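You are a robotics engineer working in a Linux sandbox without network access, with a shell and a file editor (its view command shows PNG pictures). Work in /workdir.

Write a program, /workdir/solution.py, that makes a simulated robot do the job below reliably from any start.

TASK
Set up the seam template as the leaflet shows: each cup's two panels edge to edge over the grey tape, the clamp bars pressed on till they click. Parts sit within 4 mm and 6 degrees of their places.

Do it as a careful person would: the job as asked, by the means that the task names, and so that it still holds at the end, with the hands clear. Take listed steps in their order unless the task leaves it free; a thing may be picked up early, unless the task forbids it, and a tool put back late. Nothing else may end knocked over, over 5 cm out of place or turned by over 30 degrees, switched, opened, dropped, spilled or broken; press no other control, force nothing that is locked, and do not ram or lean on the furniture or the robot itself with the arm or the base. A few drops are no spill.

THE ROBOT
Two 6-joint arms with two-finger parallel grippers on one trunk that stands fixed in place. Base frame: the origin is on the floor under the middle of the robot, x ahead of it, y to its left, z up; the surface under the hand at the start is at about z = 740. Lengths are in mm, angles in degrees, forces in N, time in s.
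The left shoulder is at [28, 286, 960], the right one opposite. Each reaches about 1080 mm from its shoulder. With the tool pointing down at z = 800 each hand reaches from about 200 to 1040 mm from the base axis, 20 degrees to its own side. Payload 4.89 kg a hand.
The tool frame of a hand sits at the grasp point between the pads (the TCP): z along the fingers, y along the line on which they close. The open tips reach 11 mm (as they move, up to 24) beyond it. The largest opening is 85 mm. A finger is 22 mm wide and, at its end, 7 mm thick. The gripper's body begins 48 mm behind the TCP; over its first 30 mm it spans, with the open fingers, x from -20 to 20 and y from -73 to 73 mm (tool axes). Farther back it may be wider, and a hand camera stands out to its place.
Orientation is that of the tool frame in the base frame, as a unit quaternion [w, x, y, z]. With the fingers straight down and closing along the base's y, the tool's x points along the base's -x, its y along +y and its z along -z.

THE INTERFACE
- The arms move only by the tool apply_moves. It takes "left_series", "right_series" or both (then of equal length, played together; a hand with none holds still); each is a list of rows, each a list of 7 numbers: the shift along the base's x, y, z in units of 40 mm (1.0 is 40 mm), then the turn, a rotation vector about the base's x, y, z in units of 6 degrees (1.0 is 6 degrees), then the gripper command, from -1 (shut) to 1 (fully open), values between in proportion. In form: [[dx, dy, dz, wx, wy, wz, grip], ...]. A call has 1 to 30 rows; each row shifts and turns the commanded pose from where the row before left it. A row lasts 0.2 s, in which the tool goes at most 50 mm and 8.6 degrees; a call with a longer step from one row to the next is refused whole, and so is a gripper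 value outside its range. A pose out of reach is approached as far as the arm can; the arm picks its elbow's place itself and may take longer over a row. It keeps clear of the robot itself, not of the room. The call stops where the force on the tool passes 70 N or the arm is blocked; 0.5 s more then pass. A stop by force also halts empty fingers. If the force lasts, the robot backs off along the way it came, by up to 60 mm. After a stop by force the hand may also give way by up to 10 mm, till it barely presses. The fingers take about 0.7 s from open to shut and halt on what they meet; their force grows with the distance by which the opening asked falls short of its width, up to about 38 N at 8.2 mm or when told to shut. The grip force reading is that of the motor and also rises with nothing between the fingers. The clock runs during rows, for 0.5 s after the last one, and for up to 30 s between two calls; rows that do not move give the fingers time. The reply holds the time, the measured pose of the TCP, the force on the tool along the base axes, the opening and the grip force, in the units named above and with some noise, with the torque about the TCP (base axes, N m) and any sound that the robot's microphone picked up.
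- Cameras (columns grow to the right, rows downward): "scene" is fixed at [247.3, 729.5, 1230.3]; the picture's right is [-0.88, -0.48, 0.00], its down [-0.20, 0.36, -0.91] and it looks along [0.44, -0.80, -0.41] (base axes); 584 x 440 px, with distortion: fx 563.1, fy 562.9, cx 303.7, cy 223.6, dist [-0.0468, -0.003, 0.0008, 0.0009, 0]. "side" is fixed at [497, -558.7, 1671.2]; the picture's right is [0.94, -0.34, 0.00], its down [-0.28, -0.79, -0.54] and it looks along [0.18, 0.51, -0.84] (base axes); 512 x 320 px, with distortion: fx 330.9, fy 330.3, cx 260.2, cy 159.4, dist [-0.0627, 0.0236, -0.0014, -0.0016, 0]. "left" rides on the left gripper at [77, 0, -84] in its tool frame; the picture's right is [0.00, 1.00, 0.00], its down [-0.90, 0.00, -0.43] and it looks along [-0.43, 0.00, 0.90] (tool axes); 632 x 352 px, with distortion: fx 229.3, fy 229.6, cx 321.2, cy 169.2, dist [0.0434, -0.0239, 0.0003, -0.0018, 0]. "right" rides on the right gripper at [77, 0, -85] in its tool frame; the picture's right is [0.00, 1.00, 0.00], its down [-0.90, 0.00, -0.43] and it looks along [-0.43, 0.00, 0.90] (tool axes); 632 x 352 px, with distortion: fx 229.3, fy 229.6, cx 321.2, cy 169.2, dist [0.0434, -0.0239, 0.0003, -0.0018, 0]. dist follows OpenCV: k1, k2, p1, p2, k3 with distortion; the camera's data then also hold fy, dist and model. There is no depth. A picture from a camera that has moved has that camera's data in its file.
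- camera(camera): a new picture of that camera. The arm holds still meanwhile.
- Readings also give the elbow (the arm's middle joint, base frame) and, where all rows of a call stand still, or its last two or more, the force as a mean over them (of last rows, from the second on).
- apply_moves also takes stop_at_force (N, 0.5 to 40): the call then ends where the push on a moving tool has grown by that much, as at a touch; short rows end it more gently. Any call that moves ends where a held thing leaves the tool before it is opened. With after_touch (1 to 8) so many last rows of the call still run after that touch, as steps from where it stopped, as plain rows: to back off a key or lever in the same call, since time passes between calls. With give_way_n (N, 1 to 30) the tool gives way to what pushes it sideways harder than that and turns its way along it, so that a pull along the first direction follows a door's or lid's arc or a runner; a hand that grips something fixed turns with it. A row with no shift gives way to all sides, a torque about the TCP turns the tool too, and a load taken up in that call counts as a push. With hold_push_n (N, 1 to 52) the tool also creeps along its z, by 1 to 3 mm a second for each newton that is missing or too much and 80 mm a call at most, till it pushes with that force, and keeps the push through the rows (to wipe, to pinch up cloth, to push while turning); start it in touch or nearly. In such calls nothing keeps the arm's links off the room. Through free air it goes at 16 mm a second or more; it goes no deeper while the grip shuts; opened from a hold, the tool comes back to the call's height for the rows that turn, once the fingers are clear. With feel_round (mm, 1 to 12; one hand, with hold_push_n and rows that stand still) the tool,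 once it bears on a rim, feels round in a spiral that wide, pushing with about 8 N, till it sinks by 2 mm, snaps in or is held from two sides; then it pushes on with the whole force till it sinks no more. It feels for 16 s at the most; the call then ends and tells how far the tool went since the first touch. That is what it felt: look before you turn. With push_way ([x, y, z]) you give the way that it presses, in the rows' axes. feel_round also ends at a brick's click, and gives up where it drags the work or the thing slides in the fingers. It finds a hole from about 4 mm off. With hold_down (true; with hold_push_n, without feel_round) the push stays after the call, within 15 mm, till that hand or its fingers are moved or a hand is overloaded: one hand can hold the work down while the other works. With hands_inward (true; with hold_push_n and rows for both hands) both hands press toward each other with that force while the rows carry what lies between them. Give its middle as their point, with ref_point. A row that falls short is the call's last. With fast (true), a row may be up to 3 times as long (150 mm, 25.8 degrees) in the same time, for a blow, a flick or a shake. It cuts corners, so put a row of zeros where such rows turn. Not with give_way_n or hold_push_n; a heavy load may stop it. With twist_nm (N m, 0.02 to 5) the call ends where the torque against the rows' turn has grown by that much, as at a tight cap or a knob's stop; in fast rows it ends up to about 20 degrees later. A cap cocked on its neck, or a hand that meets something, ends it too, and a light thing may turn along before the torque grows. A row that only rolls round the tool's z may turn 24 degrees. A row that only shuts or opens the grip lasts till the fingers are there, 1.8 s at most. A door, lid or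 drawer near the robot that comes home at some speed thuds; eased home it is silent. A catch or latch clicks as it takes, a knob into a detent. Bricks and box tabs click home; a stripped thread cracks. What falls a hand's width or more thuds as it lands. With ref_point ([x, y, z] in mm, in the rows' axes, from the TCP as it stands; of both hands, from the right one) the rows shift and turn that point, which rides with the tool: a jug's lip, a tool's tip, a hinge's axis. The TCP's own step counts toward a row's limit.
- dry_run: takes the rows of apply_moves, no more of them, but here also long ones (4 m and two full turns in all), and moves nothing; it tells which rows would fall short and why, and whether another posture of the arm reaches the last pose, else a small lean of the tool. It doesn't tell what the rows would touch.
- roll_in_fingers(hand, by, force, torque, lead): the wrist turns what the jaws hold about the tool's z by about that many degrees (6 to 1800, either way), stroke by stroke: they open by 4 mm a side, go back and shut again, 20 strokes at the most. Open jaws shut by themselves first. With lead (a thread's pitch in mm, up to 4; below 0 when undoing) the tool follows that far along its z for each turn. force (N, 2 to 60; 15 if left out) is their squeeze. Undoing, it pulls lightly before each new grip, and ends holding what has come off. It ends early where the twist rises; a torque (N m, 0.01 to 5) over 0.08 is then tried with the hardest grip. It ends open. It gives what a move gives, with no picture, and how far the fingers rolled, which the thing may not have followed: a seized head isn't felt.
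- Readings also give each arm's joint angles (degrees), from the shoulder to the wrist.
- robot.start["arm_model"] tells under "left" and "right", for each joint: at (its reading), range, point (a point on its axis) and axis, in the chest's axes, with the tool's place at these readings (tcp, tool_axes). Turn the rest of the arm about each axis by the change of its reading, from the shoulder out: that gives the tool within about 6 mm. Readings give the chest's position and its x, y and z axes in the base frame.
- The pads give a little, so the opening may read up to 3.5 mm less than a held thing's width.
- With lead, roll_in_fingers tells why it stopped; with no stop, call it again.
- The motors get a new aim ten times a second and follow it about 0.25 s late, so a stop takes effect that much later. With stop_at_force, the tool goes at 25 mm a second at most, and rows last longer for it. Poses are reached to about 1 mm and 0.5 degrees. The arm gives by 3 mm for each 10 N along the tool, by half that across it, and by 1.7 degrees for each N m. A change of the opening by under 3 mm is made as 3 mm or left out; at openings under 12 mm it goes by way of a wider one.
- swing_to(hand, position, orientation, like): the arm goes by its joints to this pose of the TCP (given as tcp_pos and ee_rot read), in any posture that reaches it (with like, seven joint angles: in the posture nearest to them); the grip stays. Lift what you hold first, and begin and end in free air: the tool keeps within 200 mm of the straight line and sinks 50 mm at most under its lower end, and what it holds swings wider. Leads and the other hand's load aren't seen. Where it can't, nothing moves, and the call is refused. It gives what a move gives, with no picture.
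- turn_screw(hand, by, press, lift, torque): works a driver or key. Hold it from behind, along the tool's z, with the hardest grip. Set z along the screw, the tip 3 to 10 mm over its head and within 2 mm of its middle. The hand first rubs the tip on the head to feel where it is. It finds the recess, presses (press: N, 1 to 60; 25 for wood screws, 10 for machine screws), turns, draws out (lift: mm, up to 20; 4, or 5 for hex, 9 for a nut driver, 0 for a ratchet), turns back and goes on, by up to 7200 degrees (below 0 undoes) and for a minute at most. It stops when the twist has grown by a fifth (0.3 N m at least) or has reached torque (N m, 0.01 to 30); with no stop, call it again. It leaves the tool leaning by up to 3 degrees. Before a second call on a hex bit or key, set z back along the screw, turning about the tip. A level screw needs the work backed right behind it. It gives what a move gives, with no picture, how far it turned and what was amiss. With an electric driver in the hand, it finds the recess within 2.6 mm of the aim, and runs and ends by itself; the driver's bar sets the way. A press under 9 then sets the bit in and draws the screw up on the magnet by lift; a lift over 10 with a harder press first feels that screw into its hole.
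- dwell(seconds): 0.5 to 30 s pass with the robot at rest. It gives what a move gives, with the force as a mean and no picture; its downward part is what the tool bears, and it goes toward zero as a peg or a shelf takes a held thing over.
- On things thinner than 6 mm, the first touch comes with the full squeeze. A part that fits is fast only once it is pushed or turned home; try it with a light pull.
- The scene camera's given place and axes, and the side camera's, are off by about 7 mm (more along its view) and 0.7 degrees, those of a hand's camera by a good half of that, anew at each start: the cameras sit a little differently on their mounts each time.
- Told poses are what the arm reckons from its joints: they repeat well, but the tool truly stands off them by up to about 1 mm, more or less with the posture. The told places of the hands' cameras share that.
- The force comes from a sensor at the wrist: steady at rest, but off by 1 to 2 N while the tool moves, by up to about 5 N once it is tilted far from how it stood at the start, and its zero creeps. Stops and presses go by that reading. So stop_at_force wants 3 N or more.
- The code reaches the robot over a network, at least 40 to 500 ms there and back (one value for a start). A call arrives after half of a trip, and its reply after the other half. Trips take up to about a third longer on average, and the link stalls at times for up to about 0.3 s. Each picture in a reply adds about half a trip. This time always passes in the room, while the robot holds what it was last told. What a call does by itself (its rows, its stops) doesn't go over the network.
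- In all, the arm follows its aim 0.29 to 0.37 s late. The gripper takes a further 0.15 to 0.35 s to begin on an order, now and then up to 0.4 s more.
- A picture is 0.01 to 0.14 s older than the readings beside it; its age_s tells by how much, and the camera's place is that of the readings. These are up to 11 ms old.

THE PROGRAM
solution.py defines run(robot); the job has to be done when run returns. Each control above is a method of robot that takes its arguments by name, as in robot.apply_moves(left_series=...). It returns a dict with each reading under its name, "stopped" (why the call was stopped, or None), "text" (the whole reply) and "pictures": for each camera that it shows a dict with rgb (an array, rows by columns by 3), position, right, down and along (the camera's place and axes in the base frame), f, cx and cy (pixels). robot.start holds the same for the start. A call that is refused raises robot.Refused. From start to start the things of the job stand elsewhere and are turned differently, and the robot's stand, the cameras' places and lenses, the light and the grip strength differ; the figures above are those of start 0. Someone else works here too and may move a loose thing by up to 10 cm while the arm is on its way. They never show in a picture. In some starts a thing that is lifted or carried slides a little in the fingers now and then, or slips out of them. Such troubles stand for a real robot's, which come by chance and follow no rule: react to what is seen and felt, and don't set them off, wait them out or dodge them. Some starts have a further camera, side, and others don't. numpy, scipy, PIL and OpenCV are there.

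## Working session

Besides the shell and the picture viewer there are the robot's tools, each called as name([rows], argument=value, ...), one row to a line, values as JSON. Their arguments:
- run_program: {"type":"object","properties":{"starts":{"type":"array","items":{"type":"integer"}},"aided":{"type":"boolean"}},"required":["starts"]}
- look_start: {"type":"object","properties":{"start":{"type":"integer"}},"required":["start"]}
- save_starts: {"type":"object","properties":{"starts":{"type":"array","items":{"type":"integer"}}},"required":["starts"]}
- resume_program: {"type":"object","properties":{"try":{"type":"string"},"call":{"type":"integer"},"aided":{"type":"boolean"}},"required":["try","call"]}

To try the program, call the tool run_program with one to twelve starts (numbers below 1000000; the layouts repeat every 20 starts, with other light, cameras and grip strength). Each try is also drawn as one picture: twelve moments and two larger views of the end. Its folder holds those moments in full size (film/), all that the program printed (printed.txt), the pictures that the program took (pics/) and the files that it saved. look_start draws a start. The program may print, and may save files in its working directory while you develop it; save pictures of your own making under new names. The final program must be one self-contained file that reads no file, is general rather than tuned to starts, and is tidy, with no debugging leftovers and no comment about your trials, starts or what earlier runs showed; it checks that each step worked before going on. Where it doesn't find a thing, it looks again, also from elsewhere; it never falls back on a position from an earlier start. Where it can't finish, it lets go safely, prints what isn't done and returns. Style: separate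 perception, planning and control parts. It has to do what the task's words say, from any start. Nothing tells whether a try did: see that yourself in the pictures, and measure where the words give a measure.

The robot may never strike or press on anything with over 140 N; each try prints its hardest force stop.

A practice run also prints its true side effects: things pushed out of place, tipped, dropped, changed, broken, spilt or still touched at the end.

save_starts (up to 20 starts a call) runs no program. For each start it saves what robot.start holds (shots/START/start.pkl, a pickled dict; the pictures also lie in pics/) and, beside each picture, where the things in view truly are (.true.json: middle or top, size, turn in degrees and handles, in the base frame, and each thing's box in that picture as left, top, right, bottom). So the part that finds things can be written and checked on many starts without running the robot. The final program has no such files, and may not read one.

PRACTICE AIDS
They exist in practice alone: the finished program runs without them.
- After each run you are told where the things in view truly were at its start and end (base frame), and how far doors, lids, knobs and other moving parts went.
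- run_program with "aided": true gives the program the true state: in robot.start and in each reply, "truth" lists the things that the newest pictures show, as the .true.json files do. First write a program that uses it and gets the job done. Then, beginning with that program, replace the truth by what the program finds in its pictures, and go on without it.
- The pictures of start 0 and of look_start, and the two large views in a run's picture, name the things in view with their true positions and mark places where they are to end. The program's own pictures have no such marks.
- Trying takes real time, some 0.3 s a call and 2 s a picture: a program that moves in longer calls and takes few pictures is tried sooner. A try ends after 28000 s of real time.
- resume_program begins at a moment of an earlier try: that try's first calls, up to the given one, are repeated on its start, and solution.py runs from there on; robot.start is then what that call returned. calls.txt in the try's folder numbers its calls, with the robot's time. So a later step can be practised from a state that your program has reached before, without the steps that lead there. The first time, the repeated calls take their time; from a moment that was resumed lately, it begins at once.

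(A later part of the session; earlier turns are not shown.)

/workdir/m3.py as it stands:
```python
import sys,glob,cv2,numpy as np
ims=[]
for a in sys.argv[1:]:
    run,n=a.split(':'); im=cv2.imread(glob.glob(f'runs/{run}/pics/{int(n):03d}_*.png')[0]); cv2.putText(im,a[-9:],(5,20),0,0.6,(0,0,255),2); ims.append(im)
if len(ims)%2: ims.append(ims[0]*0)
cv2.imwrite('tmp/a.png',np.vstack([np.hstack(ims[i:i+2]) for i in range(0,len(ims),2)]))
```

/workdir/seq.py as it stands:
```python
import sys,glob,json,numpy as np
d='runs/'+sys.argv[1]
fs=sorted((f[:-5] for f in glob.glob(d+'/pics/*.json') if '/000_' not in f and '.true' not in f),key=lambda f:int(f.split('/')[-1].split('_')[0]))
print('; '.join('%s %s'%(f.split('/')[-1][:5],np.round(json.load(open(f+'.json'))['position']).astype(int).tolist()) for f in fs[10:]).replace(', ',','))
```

run_program(starts=[1060,1061,1062,1063,1064,1065,1066,1067,1068,1069])

```text
start 1060: the program ran to its end; ended at 589 s after 272 calls; force stops 0; side effects: none; picture: runs/037_start1060/film.png
truly, at the start (base frame, mm): wide cup panel middle [795.0, 225.0, 758.0], turned -90.0 degrees; slim cup panel middle [795.0, -415.0, 758.0], turned -90.0 degrees; wide cup panel middle [795.0, 325.0, 758.0], turned -90.0 degrees; slim cup panel middle [640.0, -365.0, 758.0], turned -90.0 degrees; wide cup panel middle [640.0, 275.0, 758.0], turned -90.0 degrees; slim cup panel middle [795.0, -315.0, 758.0], turned -90.0 degrees; clamp bar middle [662.0, 60.0, 757.0], turned 0.0 degrees; clamp bar middle [662.0, -150.0, 757.0], turned 0.0 degrees; clamp bar middle [620.0, 60.0, 757.0], turned 0.0 degrees; clamp bar middle [610.0, -286.0, 757.0], turned -108.0 degrees; clamp bar middle [541.0, 102.0, 749.0], turned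 176.0 degrees; clamp bar middle [578.0, -150.0, 757.0], turned 0.0 degrees; seam template board middle [720.0, -45.0, 748.0], turned -90.0 degrees; seam template middle [785.0, -45.0, 759.0], turned -90.0 degrees
truly, at the end (base frame, mm): wide cup panel middle [785.0, 114.0, 758.0], turned -90.0 degrees; slim cup panel middle [786.0, 66.0, 758.0], turned -90.0 degrees; wide cup panel middle [787.0, -16.0, 758.0], turned -90.0 degrees; slim cup panel middle [786.0, -64.0, 758.0], turned -90.0 degrees; wide cup panel middle [785.0, -147.0, 758.0], turned -90.0 degrees; slim cup panel middle [786.0, -195.0, 758.0], turned -90.0 degrees; clamp bar middle [785.0, -197.0, 771.0], turned 90.0 degrees; clamp bar middle [785.0, -153.0, 771.0], turned 90.0 degrees; clamp bar middle [785.0, 63.0, 771.0], turned 90.0 degrees; clamp bar middle [785.0, -23.0, 771.0], turned -90.0 degrees; clamp bar middle [785.0, 107.0, 771.0], turned 90.0 degrees; clamp bar middle [785.0, -67.0, 771.0], turned 90.0 degrees
The template is set up.

start 1061: the program ran to its end; ended at 599 s after 275 calls; force stops 0; side effects: none; picture: runs/037_start1061/film.png
truly, at the start (base frame, mm): wide cup panel middle [795.0, 275.0, 758.0], turned -90.0 degrees; slim cup panel middle [795.0, -365.0, 758.0], turned -90.0 degrees; wide cup panel middle [795.0, 375.0, 758.0], turned -90.0 degrees; slim cup panel middle [640.0, -315.0, 758.0], turned -90.0 degrees; wide cup panel middle [640.0, 325.0, 758.0], turned -90.0 degrees; slim cup panel middle [795.0, -265.0, 758.0], turned -90.0 degrees; clamp bar middle [662.0, 110.0, 757.0], turned 0.0 degrees; clamp bar middle [662.0, -100.0, 757.0], turned 0.0 degrees; clamp bar middle [620.0, 110.0, 757.0], turned 0.0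 degrees; clamp bar middle [620.0, -100.0, 757.0], turned 0.0 degrees; clamp bar middle [569.0, 62.0, 757.0], turned -166.0 degrees; clamp bar middle [548.0, -127.0, 755.0], turned 171.0 degrees; seam template board middle [720.0, 5.0, 748.0], turned -90.0 degrees; seam template middle [785.0, 5.0, 759.0], turned -90.0 degrees
truly, at the end (base frame, mm): wide cup panel middle [784.0, 163.0, 758.0], turned -90.0 degrees; slim cup panel middle [785.0, 115.0, 758.0], turned -90.0 degrees; wide cup panel middle [786.0, 33.0, 758.0], turned -90.0 degrees; slim cup panel middle [785.0, -15.0, 758.0], turned -90.0 degrees; wide cup panel middle [786.0, -97.0, 758.0], turned -90.0 degrees; slim cup panel middle [786.0, -145.0, 758.0], turned -90.0 degrees; clamp bar middle [785.0, -147.0, 771.0], turned 90.0 degrees; clamp bar middle [785.0, -103.0, 771.0], turned 90.0 degrees; clamp bar middle [785.0, 113.0, 771.0], turned 90.0 degrees; clamp bar middle [785.0, -17.0, 771.0], turned 90.0 degrees; clamp bar middle [785.0, 157.0, 771.0], turned -90.0 degrees; clamp bar middle [785.0, 27.0, 771.0], turned 90.0 degrees
The template is set up.

start 1062: the program ran to its end; ended at 608 s after 287 calls; force stops 0; side effects: none; picture: runs/037_start1062/film.png
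truly, at the start (base frame, mm): wide cup panel middle [795.0, 275.0, 758.0], turned -90.0 degrees; slim cup panel middle [795.0, -365.0, 758.0], turned -90.0 degrees; wide cup panel middle [795.0, 375.0, 758.0], turned -90.0 degrees; slim cup panel middle [640.0, -315.0, 758.0], turned -90.0 degrees; wide cup panel middle [640.0, 325.0, 758.0], turned -90.0 degrees; slim cup panel middle [795.0, -265.0, 758.0], turned -90.0 degrees; clamp bar middle [662.0, 110.0, 757.0], turned 0.0 degrees; clamp bar middle [662.0, -100.0, 757.0], turned 0.0 degrees; clamp bar middle [620.0, 110.0, 757.0], turned 0.0 degrees; clamp bar middle [620.0, -100.0, 757.0], turned 0.0 degrees; clamp bar middle [578.0, 110.0, 757.0], turned 0.0 degrees; clamp bar middle [578.0, -100.0, 757.0], turned 0.0 degrees; seam template board middle [720.0, 5.0, 748.0], turned -90.0 degrees; seam template middle [785.0, 5.0, 759.0], turned -90.0 degrees
truly, at the end (base frame, mm): wide cup panel middle [784.0, 162.0, 758.0], turned -90.0 degrees; slim cup panel middle [786.0, 114.0, 758.0], turned -90.0 degrees; wide cup panel middle [786.0, 33.0, 758.0], turned -90.0 degrees; slim cup panel middle [786.0, -15.0, 758.0], turned -90.0 degrees; wide cup panel middle [786.0, -96.0, 758.0], turned -89.0 degrees; slim cup panel middle [785.0, -144.0, 758.0], turned -89.0 degrees; clamp bar middle [785.0, -147.0, 771.0], turned 90.0 degrees; clamp bar middle [785.0, -103.0, 771.0], turned 90.0 degrees; clamp bar middle [785.0, 113.0, 771.0], turned 90.0 degrees; clamp bar middle [785.0, -17.0, 771.0], turned 90.0 degrees; clamp bar middle [785.0, 157.0, 771.0], turned 90.0 degrees; clamp bar middle [785.0, 27.0, 771.0], turned 90.0 degrees
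The template is set up.

start 1063: the program ran to its end; ended at 578 s after 281 calls; force stops 0; side effects: none; picture: runs/037_start1063/film.png
truly, at the start (base frame, mm): wide cup panel middle [795.0, 275.0, 758.0], turned -90.0 degrees; slim cup panel middle [795.0, -365.0, 758.0], turned -90.0 degrees; wide cup panel middle [795.0, 375.0, 758.0], turned -90.0 degrees; slim cup panel middle [640.0, -315.0, 758.0], turned -90.0 degrees; wide cup panel middle [640.0, 325.0, 758.0], turned -90.0 degrees; slim cup panel middle [795.0, -265.0, 758.0], turned -90.0 degrees; clamp bar middle [662.0, 110.0, 757.0], turned 0.0 degrees; clamp bar middle [662.0, -100.0, 757.0], turned 0.0 degrees; clamp bar middle [620.0, 110.0, 757.0], turned 0.0 degrees; clamp bar middle [620.0, -100.0, 757.0], turned 0.0 degrees; clamp bar middle [578.0, 110.0, 757.0], turned 0.0 degrees; clamp bar middle [552.0, -114.0, 755.0], turned 9.0 degrees; seam template board middle [720.0, 5.0, 748.0], turned -90.0 degrees; seam template middle [785.0, 5.0, 759.0], turned -90.0 degrees
truly, at the end (base frame, mm): wide cup panel middle [785.0, 163.0, 758.0], turned -90.0 degrees; slim cup panel middle [786.0, 116.0, 758.0], turned -90.0 degrees; wide cup panel middle [786.0, 33.0, 758.0], turned -90.0 degrees; slim cup panel middle [786.0, -14.0, 758.0], turned -90.0 degrees; wide cup panel middle [785.0, -97.0, 758.0], turned -90.0 degrees; slim cup panel middle [786.0, -145.0, 758.0], turned -90.0 degrees; clamp bar middle [785.0, 27.0, 771.0], turned 90.0 degrees; clamp bar middle [785.0, -103.0, 771.0], turned 90.0 degrees; clamp bar middle [785.0, 113.0, 771.0], turned 90.0 degrees; clamp bar middle [785.0, -17.0, 771.0], turned 90.0 degrees; clamp bar middle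 [785.0, 157.0, 771.0], turned 90.0 degrees; clamp bar middle [785.0, -147.0, 771.0], turned 90.0 degrees
The template is set up.

start 1064: the program ran to its end; ended at 554 s after 269 calls; force stops 0; side effects: none; picture: runs/037_start1064/film.png
truly, at the start (base frame, mm): wide cup panel middle [695.0, 275.0, 758.0], turned -90.0 degrees; slim cup panel middle [695.0, -365.0, 758.0], turned -90.0 degrees; wide cup panel middle [695.0, 375.0, 758.0], turned -90.0 degrees; slim cup panel middle [540.0, -315.0, 758.0], turned -90.0 degrees; wide cup panel middle [540.0, 325.0, 758.0], turned -90.0 degrees; slim cup panel middle [695.0, -265.0, 758.0], turned -90.0 degrees; clamp bar middle [562.0, 110.0, 757.0], turned 0.0 degrees; clamp bar middle [562.0, -100.0, 757.0], turned 0.0 degrees; clamp bar middle [520.0, 110.0, 757.0], turned 0.0 degrees; clamp bar middle [525.0, -126.0, 757.0], turned -177.0 degrees; clamp bar middle [478.0, 110.0, 757.0], turned 0.0 degrees; clamp bar middle [478.0, -100.0, 757.0], turned 0.0 degrees; seam template board middle [620.0, 5.0, 748.0], turned -90.0 degrees; seam template middle [685.0, 5.0, 759.0], turned -90.0 degrees
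truly, at the end (base frame, mm): wide cup panel middle [684.0, 162.0, 758.0], turned -90.0 degrees; slim cup panel middle [685.0, 114.0, 758.0], turned -90.0 degrees; wide cup panel middle [685.0, 32.0, 758.0], turned -89.0 degrees; slim cup panel middle [685.0, -16.0, 758.0], turned -89.0 degrees; wide cup panel middle [685.0, -98.0, 758.0], turned -90.0 degrees; slim cup panel middle [685.0, -145.0, 758.0], turned -90.0 degrees; clamp bar middle [685.0, -147.0, 771.0], turned 90.0 degrees; clamp bar middle [685.0, -103.0, 771.0], turned 90.0 degrees; clamp bar middle [685.0, 113.0, 771.0], turned 90.0 degrees; clamp bar middle [685.0, -17.0, 771.0], turned -90.0 degrees; clamp bar middle [685.0, 157.0, 771.0], turned 90.0 degrees; clamp bar middle [685.0, 27.0, 771.0], turned 90.0 degrees
The template is set up.

start 1065: the program ran to its end; ended at 723 s after 299 calls; force stops 0; side effects: none; picture: runs/037_start1065/film.png
truly, at the start (base frame, mm): wide cup panel middle [795.0, 275.0, 758.0], turned -90.0 degrees; slim cup panel middle [795.0, -365.0, 758.0], turned -90.0 degrees; wide cup panel middle [795.0, 375.0, 758.0], turned -90.0 degrees; slim cup panel middle [640.0, -315.0, 758.0], turned -90.0 degrees; wide cup panel middle [640.0, 325.0, 758.0], turned -90.0 degrees; slim cup panel middle [795.0, -265.0, 758.0], turned -90.0 degrees; clamp bar middle [655.0, 80.0, 757.0], turned -178.0 degrees; clamp bar middle [662.0, -100.0, 757.0], turned 0.0 degrees; clamp bar middle [620.0, 110.0, 757.0], turned 0.0 degrees; clamp bar middle [620.0, -100.0, 757.0], turned 0.0 degrees; clamp bar middle [578.0, 110.0, 757.0], turned 0.0 degrees; clamp bar middle [586.0, -74.0, 757.0], turned 0.0 degrees; seam template board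 middle [720.0, 5.0, 748.0], turned -90.0 degrees; seam template middle [785.0, 5.0, 759.0], turned -90.0 degrees
truly, at the end (base frame, mm): wide cup panel middle [784.0, 163.0, 758.0], turned -90.0 degrees; slim cup panel middle [785.0, 115.0, 758.0], turned -90.0 degrees; wide cup panel middle [786.0, 32.0, 758.0], turned -90.0 degrees; slim cup panel middle [785.0, -16.0, 758.0], turned -90.0 degrees; wide cup panel middle [786.0, -97.0, 758.0], turned -90.0 degrees; slim cup panel middle [785.0, -145.0, 758.0], turned -90.0 degrees; clamp bar middle [785.0, -147.0, 771.0], turned -90.0 degrees; clamp bar middle [785.0, -103.0, 771.0], turned -90.0 degrees; clamp bar middle [785.0, 113.0, 771.0], turned 90.0 degrees; clamp bar middle [785.0, -17.0, 771.0], turned 90.0 degrees; clamp bar middle [785.0, 157.0, 771.0], turned 90.0 degrees; clamp bar middle [785.0, 27.0, 771.0], turned 90.0 degrees
Trying again: the black wide panel has left the fingers.
Trying again: the fingers did not close on the black wide panel.
The template is set up.

start 1066: the program ran to its end; ended at 597 s after 285 calls; force stops 0; side effects: none; picture: runs/037_start1066/film.png
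truly, at the start (base frame, mm): wide cup panel middle [795.0, 325.0, 758.0], turned -90.0 degrees; slim cup panel middle [795.0, -315.0, 758.0], turned -90.0 degrees; wide cup panel middle [795.0, 425.0, 758.0], turned -90.0 degrees; slim cup panel middle [640.0, -265.0, 758.0], turned -90.0 degrees; wide cup panel middle [640.0, 375.0, 758.0], turned -90.0 degrees; slim cup panel middle [795.0, -215.0, 758.0], turned -90.0 degrees; clamp bar middle [662.0, 160.0, 757.0], turned 0.0 degrees; clamp bar middle [662.0, -50.0, 757.0], turned 0.0 degrees; clamp bar middle [623.0, 213.0, 757.0], turned -174.0 degrees; clamp bar middle [620.0, -50.0, 757.0], turned 0.0 degrees; clamp bar middle [578.0, 160.0, 757.0], turned 0.0 degrees; clamp bar middle [578.0, -50.0, 757.0], turned 0.0 degrees; seam template board middle [720.0, 55.0, 748.0], turned -90.0 degrees; seam template middle [785.0, 55.0, 759.0], turned -90.0 degrees
truly, at the end (base frame, mm): wide cup panel middle [785.0, 212.0, 758.0], turned -90.0 degrees; slim cup panel middle [785.0, 164.0, 758.0], turned -90.0 degrees; wide cup panel middle [786.0, 81.0, 758.0], turned -90.0 degrees; slim cup panel middle [785.0, 34.0, 758.0], turned -90.0 degrees; wide cup panel middle [786.0, -47.0, 758.0], turned -90.0 degrees; slim cup panel middle [785.0, -95.0, 758.0], turned -90.0 degrees; clamp bar middle [785.0, 77.0, 771.0], turned 90.0 degrees; clamp bar middle [785.0, -97.0, 771.0], turned 90.0 degrees; clamp bar middle [785.0, 163.0, 771.0], turned -90.0 degrees; clamp bar middle [785.0, -53.0, 771.0], turned 90.0 degrees; clamp bar middle [785.0, 207.0, 771.0], turned 90.0 degrees; clamp bar middle [785.0, 33.0, 771.0], turned 90.0 degrees
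The template is set up.

start 1067: the program ran to its end; ended at 584 s after 266 calls; force stops 0; side effects: none; picture: runs/037_start1067/film.png
truly, at the start (base frame, mm): wide cup panel middle [745.0, 325.0, 758.0], turned -90.0 degrees; slim cup panel middle [745.0, -315.0, 758.0], turned -90.0 degrees; wide cup panel middle [745.0, 425.0, 758.0], turned -90.0 degrees; slim cup panel middle [590.0, -265.0, 758.0], turned -90.0 degrees; wide cup panel middle [590.0, 375.0, 758.0], turned -90.0 degrees; slim cup panel middle [745.0, -215.0, 758.0], turned -90.0 degrees; clamp bar middle [613.0, -25.0, 757.0], turned 2.0 degrees; clamp bar middle [493.0, -1.0, 749.0], turned 176.0 degrees; clamp bar middle [580.0, 244.0, 757.0], turned -174.0 degrees; clamp bar middle [570.0, -50.0, 757.0], turned 0.0 degrees; clamp bar middle [521.0, 179.0, 757.0], turned 173.0 degrees; clamp bar middle [558.0, -183.0, 757.0], turned 90.0 degrees; seam template board middle [670.0, 55.0, 748.0], turned -90.0 degrees; seam template middle [735.0, 55.0, 759.0], turned -90.0 degrees
truly, at the end (base frame, mm): wide cup panel middle [734.0, 214.0, 758.0], turned -89.0 degrees; slim cup panel middle [735.0, 166.0, 758.0], turned -89.0 degrees; wide cup panel middle [736.0, 83.0, 758.0], turned -90.0 degrees; slim cup panel middle [734.0, 35.0, 758.0], turned -90.0 degrees; wide cup panel middle [736.0, -48.0, 758.0], turned -90.0 degrees; slim cup panel middle [735.0, -96.0, 758.0], turned -90.0 degrees; clamp bar middle [735.0, -97.0, 771.0], turned 90.0 degrees; clamp bar middle [735.0, 77.0, 771.0], turned 90.0 degrees; clamp bar middle [735.0, 163.0, 771.0], turned -90.0 degrees; clamp bar middle [735.0, -53.0, 771.0], turned 90.0 degrees; clamp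 bar middle [735.0, 207.0, 771.0], turned 90.0 degrees; clamp bar middle [735.0, 33.0, 771.0], turned 90.0 degrees; seam template board middle [670.0, 55.0, 748.0], turned -90.0 degrees
The template is set up.

start 1068: the program ran to its end; ended at 579 s after 290 calls; force stops 0; side effects: none; picture: runs/037_start1068/film.png
truly, at the start (base frame, mm): wide cup panel middle [795.0, 325.0, 758.0], turned -90.0 degrees; slim cup panel middle [795.0, -315.0, 758.0], turned -90.0 degrees; wide cup panel middle [795.0, 425.0, 758.0], turned -90.0 degrees; slim cup panel middle [640.0, -265.0, 758.0], turned -90.0 degrees; wide cup panel middle [640.0, 375.0, 758.0], turned -90.0 degrees; slim cup panel middle [795.0, -215.0, 758.0], turned -90.0 degrees; clamp bar middle [662.0, 160.0, 757.0], turned 0.0 degrees; clamp bar middle [662.0, -50.0, 757.0], turned 0.0 degrees; clamp bar middle [614.0, 298.0, 757.0], turned 100.0 degrees; clamp bar middle [620.0, -50.0, 757.0], turned 0.0 degrees; clamp bar middle [607.0, 157.0, 757.0], turned 9.0 degrees; clamp bar middle [578.0, -50.0, 757.0], turned 0.0 degrees; seam template board middle [720.0, 55.0, 748.0], turned -90.0 degrees; seam template middle [785.0, 55.0, 759.0], turned -90.0 degrees
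truly, at the end (base frame, mm): wide cup panel middle [785.0, 213.0, 758.0], turned -90.0 degrees; slim cup panel middle [785.0, 165.0, 758.0], turned -90.0 degrees; wide cup panel middle [785.0, 82.0, 758.0], turned -90.0 degrees; slim cup panel middle [785.0, 34.0, 758.0], turned -90.0 degrees; wide cup panel middle [785.0, -48.0, 758.0], turned -90.0 degrees; slim cup panel middle [785.0, -95.0, 758.0], turned -90.0 degrees; clamp bar middle [785.0, 77.0, 771.0], turned 90.0 degrees; clamp bar middle [785.0, -97.0, 771.0], turned 90.0 degrees; clamp bar middle [785.0, 207.0, 771.0], turned 90.0 degrees; clamp bar middle [785.0, -53.0, 771.0], turned 90.0 degrees; clamp bar middle [785.0, 163.0, 771.0], turned 90.0 degrees; clamp bar middle [785.0, 33.0, 771.0], turned 90.0 degrees
The template is set up.

start 1069: the program ran to its end; ended at 659 s after 272 calls; force stops 0; side effects: none; picture: runs/037_start1069/film.png
truly, at the start (base frame, mm): wide cup panel middle [695.0, 275.0, 758.0], turned -90.0 degrees; slim cup panel middle [695.0, -365.0, 758.0], turned -90.0 degrees; wide cup panel middle [695.0, 375.0, 758.0], turned -90.0 degrees; slim cup panel middle [540.0, -315.0, 758.0], turned -90.0 degrees; wide cup panel middle [540.0, 325.0, 758.0], turned -90.0 degrees; slim cup panel middle [695.0, -265.0, 758.0], turned -90.0 degrees; clamp bar middle [562.0, 110.0, 757.0], turned 0.0 degrees; clamp bar middle [562.0, -100.0, 757.0], turned 0.0 degrees; clamp bar middle [520.0, 110.0, 757.0], turned 0.0 degrees; clamp bar middle [520.0, -100.0, 757.0], turned 0.0 degrees; clamp bar middle [478.0, 110.0, 757.0], turned 0.0 degrees; clamp bar middle [478.0, -100.0, 757.0], turned 0.0 degrees; seam template middle [685.0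, 5.0, 759.0], turned -90.0 degrees; seam template board middle [620.0, 5.0, 748.0], turned -90.0 degrees; seam template leaflet middle [955.0, 77.0, 873.0], turned -100.0 degrees
truly, at the end (base frame, mm): wide cup panel middle [685.0, 163.0, 758.0], turned -90.0 degrees; slim cup panel middle [686.0, 115.0, 758.0], turned -90.0 degrees; wide cup panel middle [685.0, 33.0, 758.0], turned -90.0 degrees; slim cup panel middle [685.0, -15.0, 758.0], turned -90.0 degrees; wide cup panel middle [686.0, -97.0, 758.0], turned -90.0 degrees; slim cup panel middle [685.0, -145.0, 758.0], turned -90.0 degrees; clamp bar middle [685.0, -147.0, 771.0], turned 90.0 degrees; clamp bar middle [685.0, -103.0, 771.0], turned 90.0 degrees; clamp bar middle [685.0, 113.0, 771.0], turned 90.0 degrees; clamp bar middle [685.0, -17.0, 771.0], turned 90.0 degrees; clamp bar middle [685.0, 157.0, 771.0], turned 90.0 degrees; clamp bar middle [685.0, 27.0, 771.0], turned 90.0 degrees
The template is set up.
```

```bash
cd /workdir && for r in 1065 1062 1063; do echo "== $r"; python seq.py 037_start$r; done; sed -n '33,80p' runs/037_start1065/calls.txt | tr '\n' ';'
```

```text
== 1065
045_l [696,274,904]; 057_l [689,194,950]; 059_l [704,212,898]; 062_l [704,170,912]; 073_l [702,258,950]; 075_l [727,262,911]; 078_l [728,216,940]; 081_l [696,271,906]; 083_l [695,226,936]; 093_l [680,162,888]; 102_l [708,135,905]; 107_r [728,-365,908]; 115_r [716,97,889]; 125_l [709,135,905]; 134_l [709,135,905]; 136_l [697,376,905]; 145_l [687,32,888]; 153_l [709,5,905]; 158_r [574,-316,908]; 166_r [717,-31,889]; 174_r [706,4,905]; 183_r [707,5,905]; 187_l [541,326,905]; 195_l [686,-99,887]; 204_r [707,-126,906]; 206_r [728,-265,908]; 214_r [718,-160,890]; 222_r [706,-125,905]; 230_r [707,-126,905]; 235_l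 [579,188,910]; 242_l [710,159,900]; 251_l [620,188,910]; 259_l [709,114,905]; 270_r [584,2,911]; 277_r [707,26,904]; 287_r [620,-25,912]; 294_r [706,-18,904]; 304_r [662,-178,911]; 312_r [705,-104,905]; 320_r [651,157,912]; 328_r [705,-147,904]; 337_r [707,-124,906]; 339_r [706,4,905]; 343_l [707,135,905]
== 1062
046_l [695,274,905]; 055_l [686,160,887]; 063_l [708,134,905]; 068_r [732,-365,908]; 078_r [721,99,890]; 088_l [710,135,906]; 097_l [707,135,905]; 099_l [694,374,906]; 108_l [686,29,887]; 116_l [708,4,906]; 118_l [691,30,905]; 126_l [686,30,887]; 134_l [707,5,905]; 139_r [577,-315,907]; 147_r [720,-31,889]; 154_r [710,5,906]; 163_r [711,5,906]; 168_l [540,324,905]; 176_l [688,-100,887]; 178_l [677,-96,887]; 188_r [709,-125,905]; 190_r [731,-265,908]; 198_r [721,-160,890]; 206_r [711,-124,905]; 214_r [711,-124,906]; 219_l [578,185,912]; 227_l [707,158,900]; 237_l [619,187,911]; 245_l [708,113,904]; 255_r [579,-26,910]; 263_r [710,27,906]; 272_r [622,-26,910]; 280_r [712,-17,905]; 291_r [664,-26,911]; 298_r [711,-103,904]; 308_r [664,186,910]; 315_r [711,-147,906]; 324_r [710,-126,906]; 326_r [710,6,906]; 330_l [709,134,906]
== 1063
045_l [697,275,906]; 054_l [687,161,888]; 062_l [709,135,906]; 068_r [729,-364,908]; 077_r [717,101,890]; 087_l [709,136,906]; 097_l [710,135,906]; 099_l [697,374,906]; 108_l [688,31,888]; 116_l [708,5,905]; 120_r [574,-313,908]; 129_r [717,-29,889]; 136_r [708,5,905]; 146_r [707,5,906]; 150_l [542,325,906]; 158_l [686,-100,888]; 167_r [709,-123,906]; 170_r [729,-265,908]; 177_r [719,-161,890]; 185_r [707,-124,905]; 194_r [707,-125,905]; 198_l [580,186,912]; 206_l [710,158,901]; 218_l [622,187,911]; 226_l [710,114,906]; 235_l [664,186,912]; 242_l [710,28,905]; 255_r [623,-25,911]; 263_r [706,-16,905]; 274_r [663,-25,912]; 281_r [708,-102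,905]; 290_r [558,-32,894]; 292_r [602,-26,920]; 295_r [537,-30,904]; 297_r [582,-24,935]; 307_r [706,-147,904]; 316_r [707,-125,905]; 319_r [707,5,906]; 323_l [708,134,905]
33 101.4 s camera;34 103.6 s apply_moves;35 106.4 s apply_moves;36 108.8 s apply_moves;37 111.5 s apply_moves;38 114.0 s apply_moves;39 116.0 s apply_moves;40 117.9 s apply_moves;41 120.1 s apply_moves;42 120.5 s camera;43 123.7 s apply_moves;44 124.2 s camera;45 126.6 s apply_moves;46 127.0 s camera;47 129.4 s apply_moves;48 131.4 s apply_moves;49 134.1 s apply_moves;50 136.2 s apply_moves;51 138.3 s apply_moves;52 140.4 s apply_moves;53 142.7 s apply_moves;54 145.3 s apply_moves;55 145.7 s camera;56 148.1 s apply_moves;57 148.6 s camera;58 151.1 s apply_moves;59 151.6 s camera;60 154.1 s apply_moves;61 156.1 s apply_moves;62 156.5 s camera;63 158.9 s apply_moves;64 159.3 s camera;65 161.6 s apply_moves;66 163.6 s apply_moves;67 166.2 s apply_moves;68 168.4 s apply_moves;69 170.5 s apply_moves;70 173.0 s apply_moves;71 175.7 s apply_moves;72 176.1 s camera;73 178.3 s apply_moves;74 180.7 s apply_moves;75 182.9 s apply_moves;76 184.8 s apply_moves;77 187.1 s apply_moves;78 189.0 s apply_moves;79 189.6 s camera;80 193.1 s apply_moves;
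```

```bash
cd /workdir && python m3.py 037_start1065:45 037_start1065:57 037_start1065:62 037_start1065:73 037_start1065:81 037_start1065:93
```

```text
(no output)
```

View /workdir/tmp/a.png

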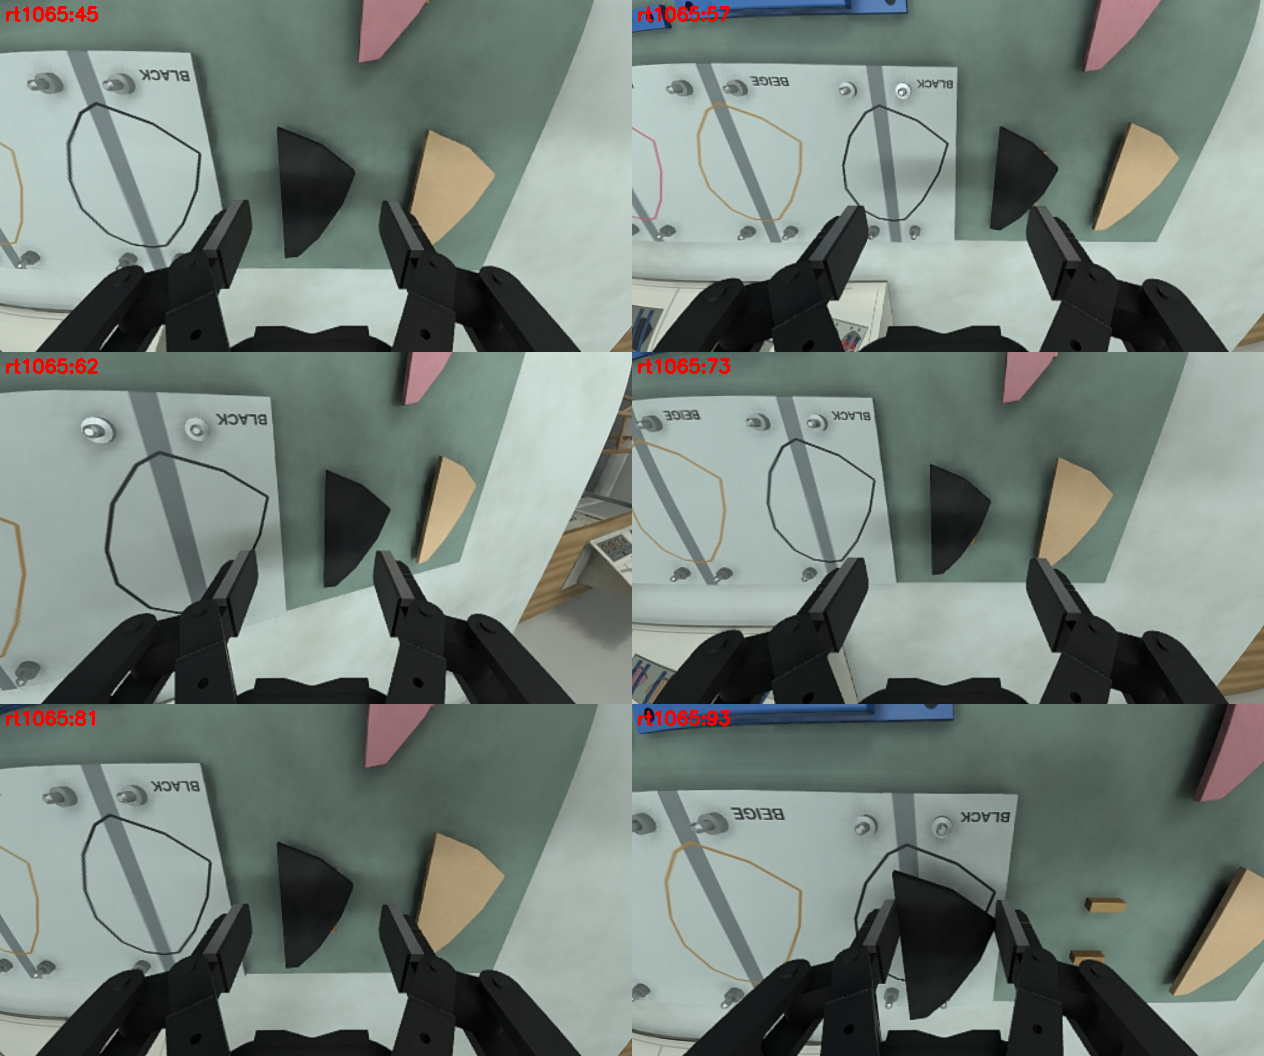

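run_program(starts=[1070,1071,1072,1073,1074,1075,1076,1077,1078,1079])

```text
start 1070: the program ran to its end; ended at 567 s after 265 calls; force stops 0; side effects: none; picture: runs/038_start1070/film.png
truly, at the start (base frame, mm): wide cup panel middle [795.0, 275.0, 758.0], turned -90.0 degrees; slim cup panel middle [795.0, -365.0, 758.0], turned -90.0 degrees; wide cup panel middle [795.0, 375.0, 758.0], turned -90.0 degrees; slim cup panel middle [640.0, -315.0, 758.0], turned -90.0 degrees; wide cup panel middle [640.0, 325.0, 758.0], turned -90.0 degrees; slim cup panel middle [795.0, -265.0, 758.0], turned -90.0 degrees; clamp bar middle [662.0, 110.0, 757.0], turned 0.0 degrees; clamp bar middle [662.0, -100.0, 757.0], turned 0.0 degrees; clamp bar middle [620.0, 110.0, 757.0], turned 0.0 degrees; clamp bar middle [620.0, -100.0, 757.0], turned 0.0 degrees; clamp bar middle [578.0, 110.0, 757.0], turned 0.0 degrees; clamp bar middle [578.0, -100.0, 757.0], turned 0.0 degrees; seam template board middle [720.0, 5.0, 748.0], turned -90.0 degrees; seam template middle [785.0, 5.0, 759.0], turned -90.0 degrees
truly, at the end (base frame, mm): wide cup panel middle [785.0, 164.0, 758.0], turned -90.0 degrees; slim cup panel middle [786.0, 116.0, 758.0], turned -90.0 degrees; wide cup panel middle [786.0, 33.0, 758.0], turned -90.0 degrees; slim cup panel middle [786.0, -15.0, 758.0], turned -90.0 degrees; wide cup panel middle [785.0, -97.0, 758.0], turned -90.0 degrees; slim cup panel middle [786.0, -145.0, 758.0], turned -90.0 degrees; clamp bar middle [785.0, -147.0, 771.0], turned 90.0 degrees; clamp bar middle [785.0, -103.0, 771.0], turned 90.0 degrees; clamp bar middle [785.0, 113.0, 771.0], turned 90.0 degrees; clamp bar middle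 [785.0, -17.0, 771.0], turned 90.0 degrees; clamp bar middle [785.0, 157.0, 771.0], turned 90.0 degrees; clamp bar middle [785.0, 27.0, 771.0], turned 90.0 degrees
The template is set up.

start 1071: the program ran to its end; ended at 596 s after 290 calls; force stops 0; side effects: none; picture: runs/038_start1071/film.png
truly, at the start (base frame, mm): wide cup panel middle [795.0, 375.0, 758.0], turned -90.0 degrees; slim cup panel middle [795.0, -265.0, 758.0], turned -90.0 degrees; wide cup panel middle [795.0, 475.0, 758.0], turned -90.0 degrees; slim cup panel middle [640.0, -215.0, 758.0], turned -90.0 degrees; wide cup panel middle [640.0, 425.0, 758.0], turned -90.0 degrees; slim cup panel middle [795.0, -165.0, 758.0], turned -90.0 degrees; clamp bar middle [662.0, 210.0, 757.0], turned 0.0 degrees; clamp bar middle [662.0, 0.0, 757.0], turned 0.0 degrees; clamp bar middle [630.0, 299.0, 757.0], turned -2.0 degrees; clamp bar middle [620.0, 0.0, 757.0], turned 0.0 degrees; clamp bar middle [573.0, 241.0, 757.0], turned 173.0 degrees; clamp bar middle [586.0, 0.0, 757.0], turned -4.0 degrees; seam template board middle [720.0, 105.0, 748.0], turned -90.0 degrees; seam template middle [785.0, 105.0, 759.0], turned -90.0 degrees
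truly, at the end (base frame, mm): wide cup panel middle [784.0, 262.0, 758.0], turned -90.0 degrees; slim cup panel middle [785.0, 215.0, 758.0], turned -90.0 degrees; wide cup panel middle [785.0, 132.0, 758.0], turned -90.0 degrees; slim cup panel middle [785.0, 85.0, 758.0], turned -90.0 degrees; wide cup panel middle [785.0, 2.0, 758.0], turned -90.0 degrees; slim cup panel middle [786.0, -46.0, 758.0], turned -90.0 degrees; clamp bar middle [785.0, 127.0, 771.0], turned 90.0 degrees; clamp bar middle [785.0, -47.0, 771.0], turned 90.0 degrees; clamp bar middle [785.0, 213.0, 771.0], turned -90.0 degrees; clamp bar middle [785.0, -3.0, 771.0], turned 90.0 degrees; clamp bar middle [785.0, 257.0, 771.0], turned 90.0 degrees; clamp bar middle [785.0, 83.0, 771.0], turned -90.0 degrees; seam template board middle [720.0, 105.0, 748.0], turned -90.0 degrees
The template is set up.

start 1072: the program ran to its end; ended at 580 s after 271 calls; force stops 0; side effects: none; picture: runs/038_start1072/film.png
truly, at the start (base frame, mm): wide cup panel middle [695.0, 275.0, 758.0], turned -90.0 degrees; slim cup panel middle [695.0, -365.0, 758.0], turned -90.0 degrees; wide cup panel middle [695.0, 375.0, 758.0], turned -90.0 degrees; slim cup panel middle [540.0, -315.0, 758.0], turned -90.0 degrees; wide cup panel middle [540.0, 325.0, 758.0], turned -90.0 degrees; slim cup panel middle [695.0, -265.0, 758.0], turned -90.0 degrees; clamp bar middle [506.0, 265.0, 757.0], turned 93.0 degrees; clamp bar middle [562.0, -100.0, 757.0], turned 0.0 degrees; clamp bar middle [544.0, 144.0, 757.0], turned -162.0 degrees; clamp bar middle [520.0, -100.0, 757.0], turned 0.0 degrees; clamp bar middle [478.0, 110.0, 757.0], turned 0.0 degrees; clamp bar middle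 [478.0, -100.0, 757.0], turned 0.0 degrees; seam template middle [685.0, 5.0, 759.0], turned -90.0 degrees; seam template board middle [620.0, 5.0, 748.0], turned -90.0 degrees; seam template leaflet middle [947.0, -21.0, 873.0], turned -85.0 degrees
truly, at the end (base frame, mm): wide cup panel middle [684.0, 163.0, 758.0], turned -90.0 degrees; slim cup panel middle [685.0, 115.0, 758.0], turned -90.0 degrees; wide cup panel middle [686.0, 33.0, 758.0], turned -90.0 degrees; slim cup panel middle [685.0, -14.0, 758.0], turned -90.0 degrees; wide cup panel middle [685.0, -97.0, 758.0], turned -90.0 degrees; slim cup panel middle [685.0, -145.0, 758.0], turned -90.0 degrees; clamp bar middle [685.0, 157.0, 771.0], turned 90.0 degrees; clamp bar middle [685.0, -147.0, 771.0], turned 90.0 degrees; clamp bar middle [685.0, 27.0, 771.0], turned -90.0 degrees; clamp bar middle [685.0, -103.0, 771.0], turned 90.0 degrees; clamp bar middle [685.0, 113.0, 771.0], turned 90.0 degrees; clamp bar middle [685.0, -17.0, 771.0], turned 90.0 degrees
The template is set up.

start 1073: the program ran to its end; ended at 639 s after 264 calls; force stops 0; side effects: none; picture: runs/038_start1073/film.png
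truly, at the start (base frame, mm): wide cup panel middle [795.0, 275.0, 758.0], turned -90.0 degrees; slim cup panel middle [795.0, -365.0, 758.0], turned -90.0 degrees; wide cup panel middle [795.0, 375.0, 758.0], turned -90.0 degrees; slim cup panel middle [640.0, -315.0, 758.0], turned -90.0 degrees; wide cup panel middle [640.0, 325.0, 758.0], turned -90.0 degrees; slim cup panel middle [795.0, -265.0, 758.0], turned -90.0 degrees; clamp bar middle [662.0, 110.0, 757.0], turned 0.0 degrees; clamp bar middle [662.0, -100.0, 757.0], turned 0.0 degrees; clamp bar middle [620.0, 110.0, 757.0], turned 0.0 degrees; clamp bar middle [620.0, -100.0, 757.0], turned 0.0 degrees; clamp bar middle [578.0, 110.0, 757.0], turned 0.0 degrees; clamp bar middle [578.0, -100.0, 757.0], turned 0.0 degrees; seam template board middle [720.0, 5.0, 748.0], turned -90.0 degrees; seam template middle [785.0, 5.0, 759.0], turned -90.0 degrees; seam template leaflet middle [1015.0, -26.0, 873.0], turned -85.0 degrees
truly, at the end (base frame, mm): wide cup panel middle [785.0, 162.0, 758.0], turned -90.0 degrees; slim cup panel middle [786.0, 114.0, 758.0], turned -90.0 degrees; wide cup panel middle [786.0, 32.0, 758.0], turned -90.0 degrees; slim cup panel middle [786.0, -16.0, 758.0], turned -90.0 degrees; wide cup panel middle [786.0, -97.0, 758.0], turned -90.0 degrees; slim cup panel middle [785.0, -145.0, 758.0], turned -90.0 degrees; clamp bar middle [785.0, -147.0, 771.0], turned -90.0 degrees; clamp bar middle [785.0, -103.0, 771.0], turned 90.0 degrees; clamp bar middle [785.0, 113.0, 771.0], turned 90.0 degrees; clamp bar middle [785.0, -17.0, 771.0], turned -90.0 degrees; clamp bar middle [785.0, 157.0, 771.0], turned 90.0 degrees; clamp bar middle [785.0, 27.0, 771.0], turned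 90.0 degrees
The template is set up.

start 1074: the program ran to its end; ended at 593 s after 287 calls; force stops 0; side effects: none; picture: runs/038_start1074/film.png
truly, at the start (base frame, mm): wide cup panel middle [795.0, 375.0, 758.0], turned -90.0 degrees; slim cup panel middle [795.0, -265.0, 758.0], turned -90.0 degrees; wide cup panel middle [795.0, 475.0, 758.0], turned -90.0 degrees; slim cup panel middle [640.0, -215.0, 758.0], turned -90.0 degrees; wide cup panel middle [640.0, 425.0, 758.0], turned -90.0 degrees; slim cup panel middle [795.0, -165.0, 758.0], turned -90.0 degrees; clamp bar middle [662.0, 210.0, 757.0], turned 0.0 degrees; clamp bar middle [662.0, 0.0, 757.0], turned 0.0 degrees; clamp bar middle [620.0, 210.0, 757.0], turned 0.0 degrees; clamp bar middle [620.0, 0.0, 757.0], turned 0.0 degrees; clamp bar middle [566.0, 284.0, 757.0], turned 173.0 degrees; clamp bar middle [545.0, -47.0, 754.0], turned 12.0 degrees; seam template board middle [720.0, 105.0, 748.0], turned -90.0 degrees
truly, at the end (base frame, mm): wide cup panel middle [785.0, 262.0, 758.0], turned -90.0 degrees; slim cup panel middle [786.0, 214.0, 758.0], turned -90.0 degrees; wide cup panel middle [786.0, 134.0, 758.0], turned -90.0 degrees; slim cup panel middle [786.0, 86.0, 758.0], turned -90.0 degrees; wide cup panel middle [787.0, 3.0, 758.0], turned -90.0 degrees; slim cup panel middle [785.0, -45.0, 758.0], turned -90.0 degrees; clamp bar middle [785.0, 127.0, 771.0], turned 90.0 degrees; clamp bar middle [785.0, -47.0, 771.0], turned -90.0 degrees; clamp bar middle [785.0, 213.0, 771.0], turned 90.0 degrees; clamp bar middle [785.0, -3.0, 771.0], turned 90.0 degrees; clamp bar middle [785.0, 257.0, 771.0], turned 90.0 degrees; clamp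 bar middle [785.0, 83.0, 771.0], turned 90.0 degrees; seam template board middle [720.0, 105.0, 748.0], turned -90.0 degrees
The template is set up.

start 1075: the program ran to its end; ended at 623 s after 269 calls; force stops 0; side effects: none; picture: runs/038_start1075/film.png
truly, at the start (base frame, mm): wide cup panel middle [795.0, 275.0, 758.0], turned -90.0 degrees; slim cup panel middle [795.0, -365.0, 758.0], turned -90.0 degrees; wide cup panel middle [795.0, 375.0, 758.0], turned -90.0 degrees; slim cup panel middle [640.0, -315.0, 758.0], turned -90.0 degrees; wide cup panel middle [640.0, 325.0, 758.0], turned -90.0 degrees; slim cup panel middle [795.0, -265.0, 758.0], turned -90.0 degrees; clamp bar middle [662.0, 110.0, 757.0], turned 0.0 degrees; clamp bar middle [662.0, -100.0, 757.0], turned 0.0 degrees; clamp bar middle [620.0, 110.0, 757.0], turned 0.0 degrees; clamp bar middle [620.0, -100.0, 757.0], turned 0.0 degrees; clamp bar middle [578.0, 110.0, 757.0], turned 0.0 degrees; clamp bar middle [578.0, -100.0, 757.0], turned 0.0 degrees; seam template board middle [720.0, 5.0, 748.0], turned -90.0 degrees; seam template middle [785.0, 5.0, 759.0], turned -90.0 degrees
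truly, at the end (base frame, mm): wide cup panel middle [784.0, 163.0, 758.0], turned -90.0 degrees; slim cup panel middle [785.0, 115.0, 758.0], turned -90.0 degrees; wide cup panel middle [786.0, 32.0, 758.0], turned -90.0 degrees; slim cup panel middle [785.0, -16.0, 758.0], turned -90.0 degrees; wide cup panel middle [785.0, -96.0, 758.0], turned -90.0 degrees; slim cup panel middle [785.0, -144.0, 758.0], turned -90.0 degrees; clamp bar middle [785.0, -147.0, 771.0], turned 90.0 degrees; clamp bar middle [785.0, -103.0, 771.0], turned 90.0 degrees; clamp bar middle [785.0, 113.0, 771.0], turned 90.0 degrees; clamp bar middle [785.0, -17.0, 771.0], turned 90.0 degrees; clamp bar middle [785.0, 157.0, 771.0], turned 90.0 degrees; clamp bar middle [785.0, 27.0, 771.0], turned 90.0 degrees
The template is set up.

start 1076: the program ran to its end; ended at 586 s after 269 calls; force stops 0; side effects: none; picture: runs/038_start1076/film.png
truly, at the start (base frame, mm): wide cup panel middle [795.0, 275.0, 758.0], turned -90.0 degrees; slim cup panel middle [795.0, -365.0, 758.0], turned -90.0 degrees; wide cup panel middle [795.0, 375.0, 758.0], turned -90.0 degrees; slim cup panel middle [640.0, -315.0, 758.0], turned -90.0 degrees; wide cup panel middle [640.0, 325.0, 758.0], turned -90.0 degrees; slim cup panel middle [795.0, -265.0, 758.0], turned -90.0 degrees; clamp bar middle [662.0, 110.0, 757.0], turned 0.0 degrees; clamp bar middle [662.0, -100.0, 757.0], turned 0.0 degrees; clamp bar middle [623.0, 133.0, 757.0], turned -179.0 degrees; clamp bar middle [620.0, -100.0, 757.0], turned 0.0 degrees; clamp bar middle [578.0, 110.0, 757.0], turned 0.0 degrees; clamp bar middle [578.0, -100.0, 757.0], turned 0.0 degrees; seam template board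 middle [720.0, 5.0, 748.0], turned -90.0 degrees; seam template middle [785.0, 5.0, 759.0], turned -90.0 degrees
truly, at the end (base frame, mm): wide cup panel middle [785.0, 163.0, 758.0], turned -90.0 degrees; slim cup panel middle [785.0, 115.0, 758.0], turned -90.0 degrees; wide cup panel middle [786.0, 33.0, 758.0], turned -90.0 degrees; slim cup panel middle [785.0, -15.0, 758.0], turned -90.0 degrees; wide cup panel middle [786.0, -97.0, 758.0], turned -90.0 degrees; slim cup panel middle [785.0, -144.0, 758.0], turned -90.0 degrees; clamp bar middle [785.0, -147.0, 771.0], turned 90.0 degrees; clamp bar middle [785.0, -103.0, 771.0], turned 90.0 degrees; clamp bar middle [785.0, 113.0, 771.0], turned -90.0 degrees; clamp bar middle [785.0, -17.0, 771.0], turned 90.0 degrees; clamp bar middle [785.0, 157.0, 771.0], turned 90.0 degrees; clamp bar middle [785.0, 27.0, 771.0], turned 90.0 degrees
The template is set up.

start 1077: the program ran to its end; ended at 551 s after 279 calls; force stops 0; side effects: none; picture: runs/038_start1077/film.png
truly, at the start (base frame, mm): wide cup panel middle [745.0, 225.0, 758.0], turned -90.0 degrees; slim cup panel middle [745.0, -415.0, 758.0], turned -90.0 degrees; wide cup panel middle [745.0, 325.0, 758.0], turned -90.0 degrees; slim cup panel middle [590.0, -365.0, 758.0], turned -90.0 degrees; wide cup panel middle [590.0, 275.0, 758.0], turned -90.0 degrees; slim cup panel middle [745.0, -315.0, 758.0], turned -90.0 degrees; clamp bar middle [612.0, 60.0, 757.0], turned 0.0 degrees; clamp bar middle [612.0, -150.0, 757.0], turned 0.0 degrees; clamp bar middle [570.0, 60.0, 757.0], turned 0.0 degrees; clamp bar middle [570.0, -150.0, 757.0], turned 0.0 degrees; clamp bar middle [528.0, 60.0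, 757.0], turned 0.0 degrees; clamp bar middle [498.0, -227.0, 755.0], turned 168.0 degrees; seam template board middle [670.0, -45.0, 748.0], turned -90.0 degrees; seam template middle [735.0, -45.0, 759.0], turned -90.0 degrees
truly, at the end (base frame, mm): wide cup panel middle [734.0, 113.0, 758.0], turned -90.0 degrees; slim cup panel middle [736.0, 66.0, 758.0], turned -90.0 degrees; wide cup panel middle [736.0, -17.0, 758.0], turned -90.0 degrees; slim cup panel middle [736.0, -65.0, 758.0], turned -90.0 degrees; wide cup panel middle [736.0, -147.0, 758.0], turned -90.0 degrees; slim cup panel middle [735.0, -195.0, 758.0], turned -90.0 degrees; clamp bar middle [735.0, -197.0, 771.0], turned 90.0 degrees; clamp bar middle [735.0, -67.0, 771.0], turned 90.0 degrees; clamp bar middle [735.0, -153.0, 771.0], turned -90.0 degrees; clamp bar middle [735.0, -23.0, 771.0], turned 90.0 degrees; clamp bar middle [735.0, 107.0, 771.0], turned 90.0 degrees; clamp bar middle [735.0, 63.0, 771.0], turned 90.0 degrees
The template is set up.

start 1078: the program ran to its end; ended at 561 s after 267 calls; force stops 0; side effects: none; picture: runs/038_start1078/film.png
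truly, at the start (base frame, mm): wide cup panel middle [795.0, 275.0, 758.0], turned -90.0 degrees; slim cup panel middle [795.0, -365.0, 758.0], turned -90.0 degrees; wide cup panel middle [795.0, 375.0, 758.0], turned -90.0 degrees; slim cup panel middle [640.0, -315.0, 758.0], turned -90.0 degrees; wide cup panel middle [640.0, 325.0, 758.0], turned -90.0 degrees; slim cup panel middle [795.0, -265.0, 758.0], turned -90.0 degrees; clamp bar middle [662.0, 110.0, 757.0], turned 0.0 degrees; clamp bar middle [656.0, -125.0, 757.0], turned -177.0 degrees; clamp bar middle [620.0, 110.0, 757.0], turned 0.0 degrees; clamp bar middle [620.0, -100.0, 757.0], turned 0.0 degrees; clamp bar middle [578.0, 110.0, 757.0], turned 0.0 degrees; clamp bar middle [569.0, -125.0, 757.0], turned -177.0 degrees; seam template board middle [720.0, 5.0, 748.0], turned -90.0 degrees; seam template middle [785.0, 5.0, 759.0], turned -90.0 degrees
truly, at the end (base frame, mm): wide cup panel middle [785.0, 162.0, 758.0], turned -90.0 degrees; slim cup panel middle [785.0, 115.0, 758.0], turned -90.0 degrees; wide cup panel middle [785.0, 32.0, 758.0], turned -90.0 degrees; slim cup panel middle [785.0, -16.0, 758.0], turned -90.0 degrees; wide cup panel middle [785.0, -98.0, 758.0], turned -89.0 degrees; slim cup panel middle [785.0, -145.0, 758.0], turned -89.0 degrees; clamp bar middle [785.0, -147.0, 771.0], turned 90.0 degrees; clamp bar middle [785.0, -103.0, 771.0], turned -90.0 degrees; clamp bar middle [784.0, 113.0, 771.0], turned 90.0 degrees; clamp bar middle [785.0, -17.0, 771.0], turned 90.0 degrees; clamp bar middle [784.0, 157.0, 771.0], turned 90.0 degrees; clamp bar middle [784.0, 27.0, 771.0], turned -90.0 degrees
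The template is set up.

start 1079: the program ran to its end; ended at 605 s after 268 calls; force stops 0; side effects: none; picture: runs/038_start1079/film.png
truly, at the start (base frame, mm): wide cup panel middle [795.0, 275.0, 758.0], turned -90.0 degrees; slim cup panel middle [795.0, -365.0, 758.0], turned -90.0 degrees; wide cup panel middle [795.0, 375.0, 758.0], turned -90.0 degrees; slim cup panel middle [640.0, -315.0, 758.0], turned -90.0 degrees; wide cup panel middle [640.0, 325.0, 758.0], turned -90.0 degrees; slim cup panel middle [795.0, -265.0, 758.0], turned -90.0 degrees; clamp bar middle [662.0, 110.0, 757.0], turned 0.0 degrees; clamp bar middle [662.0, -100.0, 757.0], turned 0.0 degrees; clamp bar middle [620.0, 110.0, 757.0], turned 0.0 degrees; clamp bar middle [620.0, -100.0, 757.0], turned 0.0 degrees; clamp bar middle [580.0, 129.0, 757.0], turned -3.0 degrees; clamp bar middle [578.0, -100.0, 757.0], turned 0.0 degrees; seam template board middle [720.0, 5.0, 748.0], turned -90.0 degrees; seam template middle [785.0, 5.0, 759.0], turned -90.0 degrees
truly, at the end (base frame, mm): wide cup panel middle [787.0, 163.0, 758.0], turned -90.0 degrees; slim cup panel middle [786.0, 115.0, 758.0], turned -90.0 degrees; wide cup panel middle [785.0, 32.0, 758.0], turned -90.0 degrees; slim cup panel middle [786.0, -15.0, 758.0], turned -90.0 degrees; wide cup panel middle [785.0, -98.0, 758.0], turned -90.0 degrees; slim cup panel middle [785.0, -146.0, 758.0], turned -90.0 degrees; clamp bar middle [785.0, -147.0, 771.0], turned -90.0 degrees; clamp bar middle [785.0, -103.0, 771.0], turned 90.0 degrees; clamp bar middle [785.0, 113.0, 771.0], turned 90.0 degrees; clamp bar middle [785.0, -17.0, 771.0], turned 90.0 degrees; clamp bar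 middle [785.0, 157.0, 771.0], turned -90.0 degrees; clamp bar middle [785.0, 27.0, 771.0], turned 90.0 degrees
The template is set up.
```

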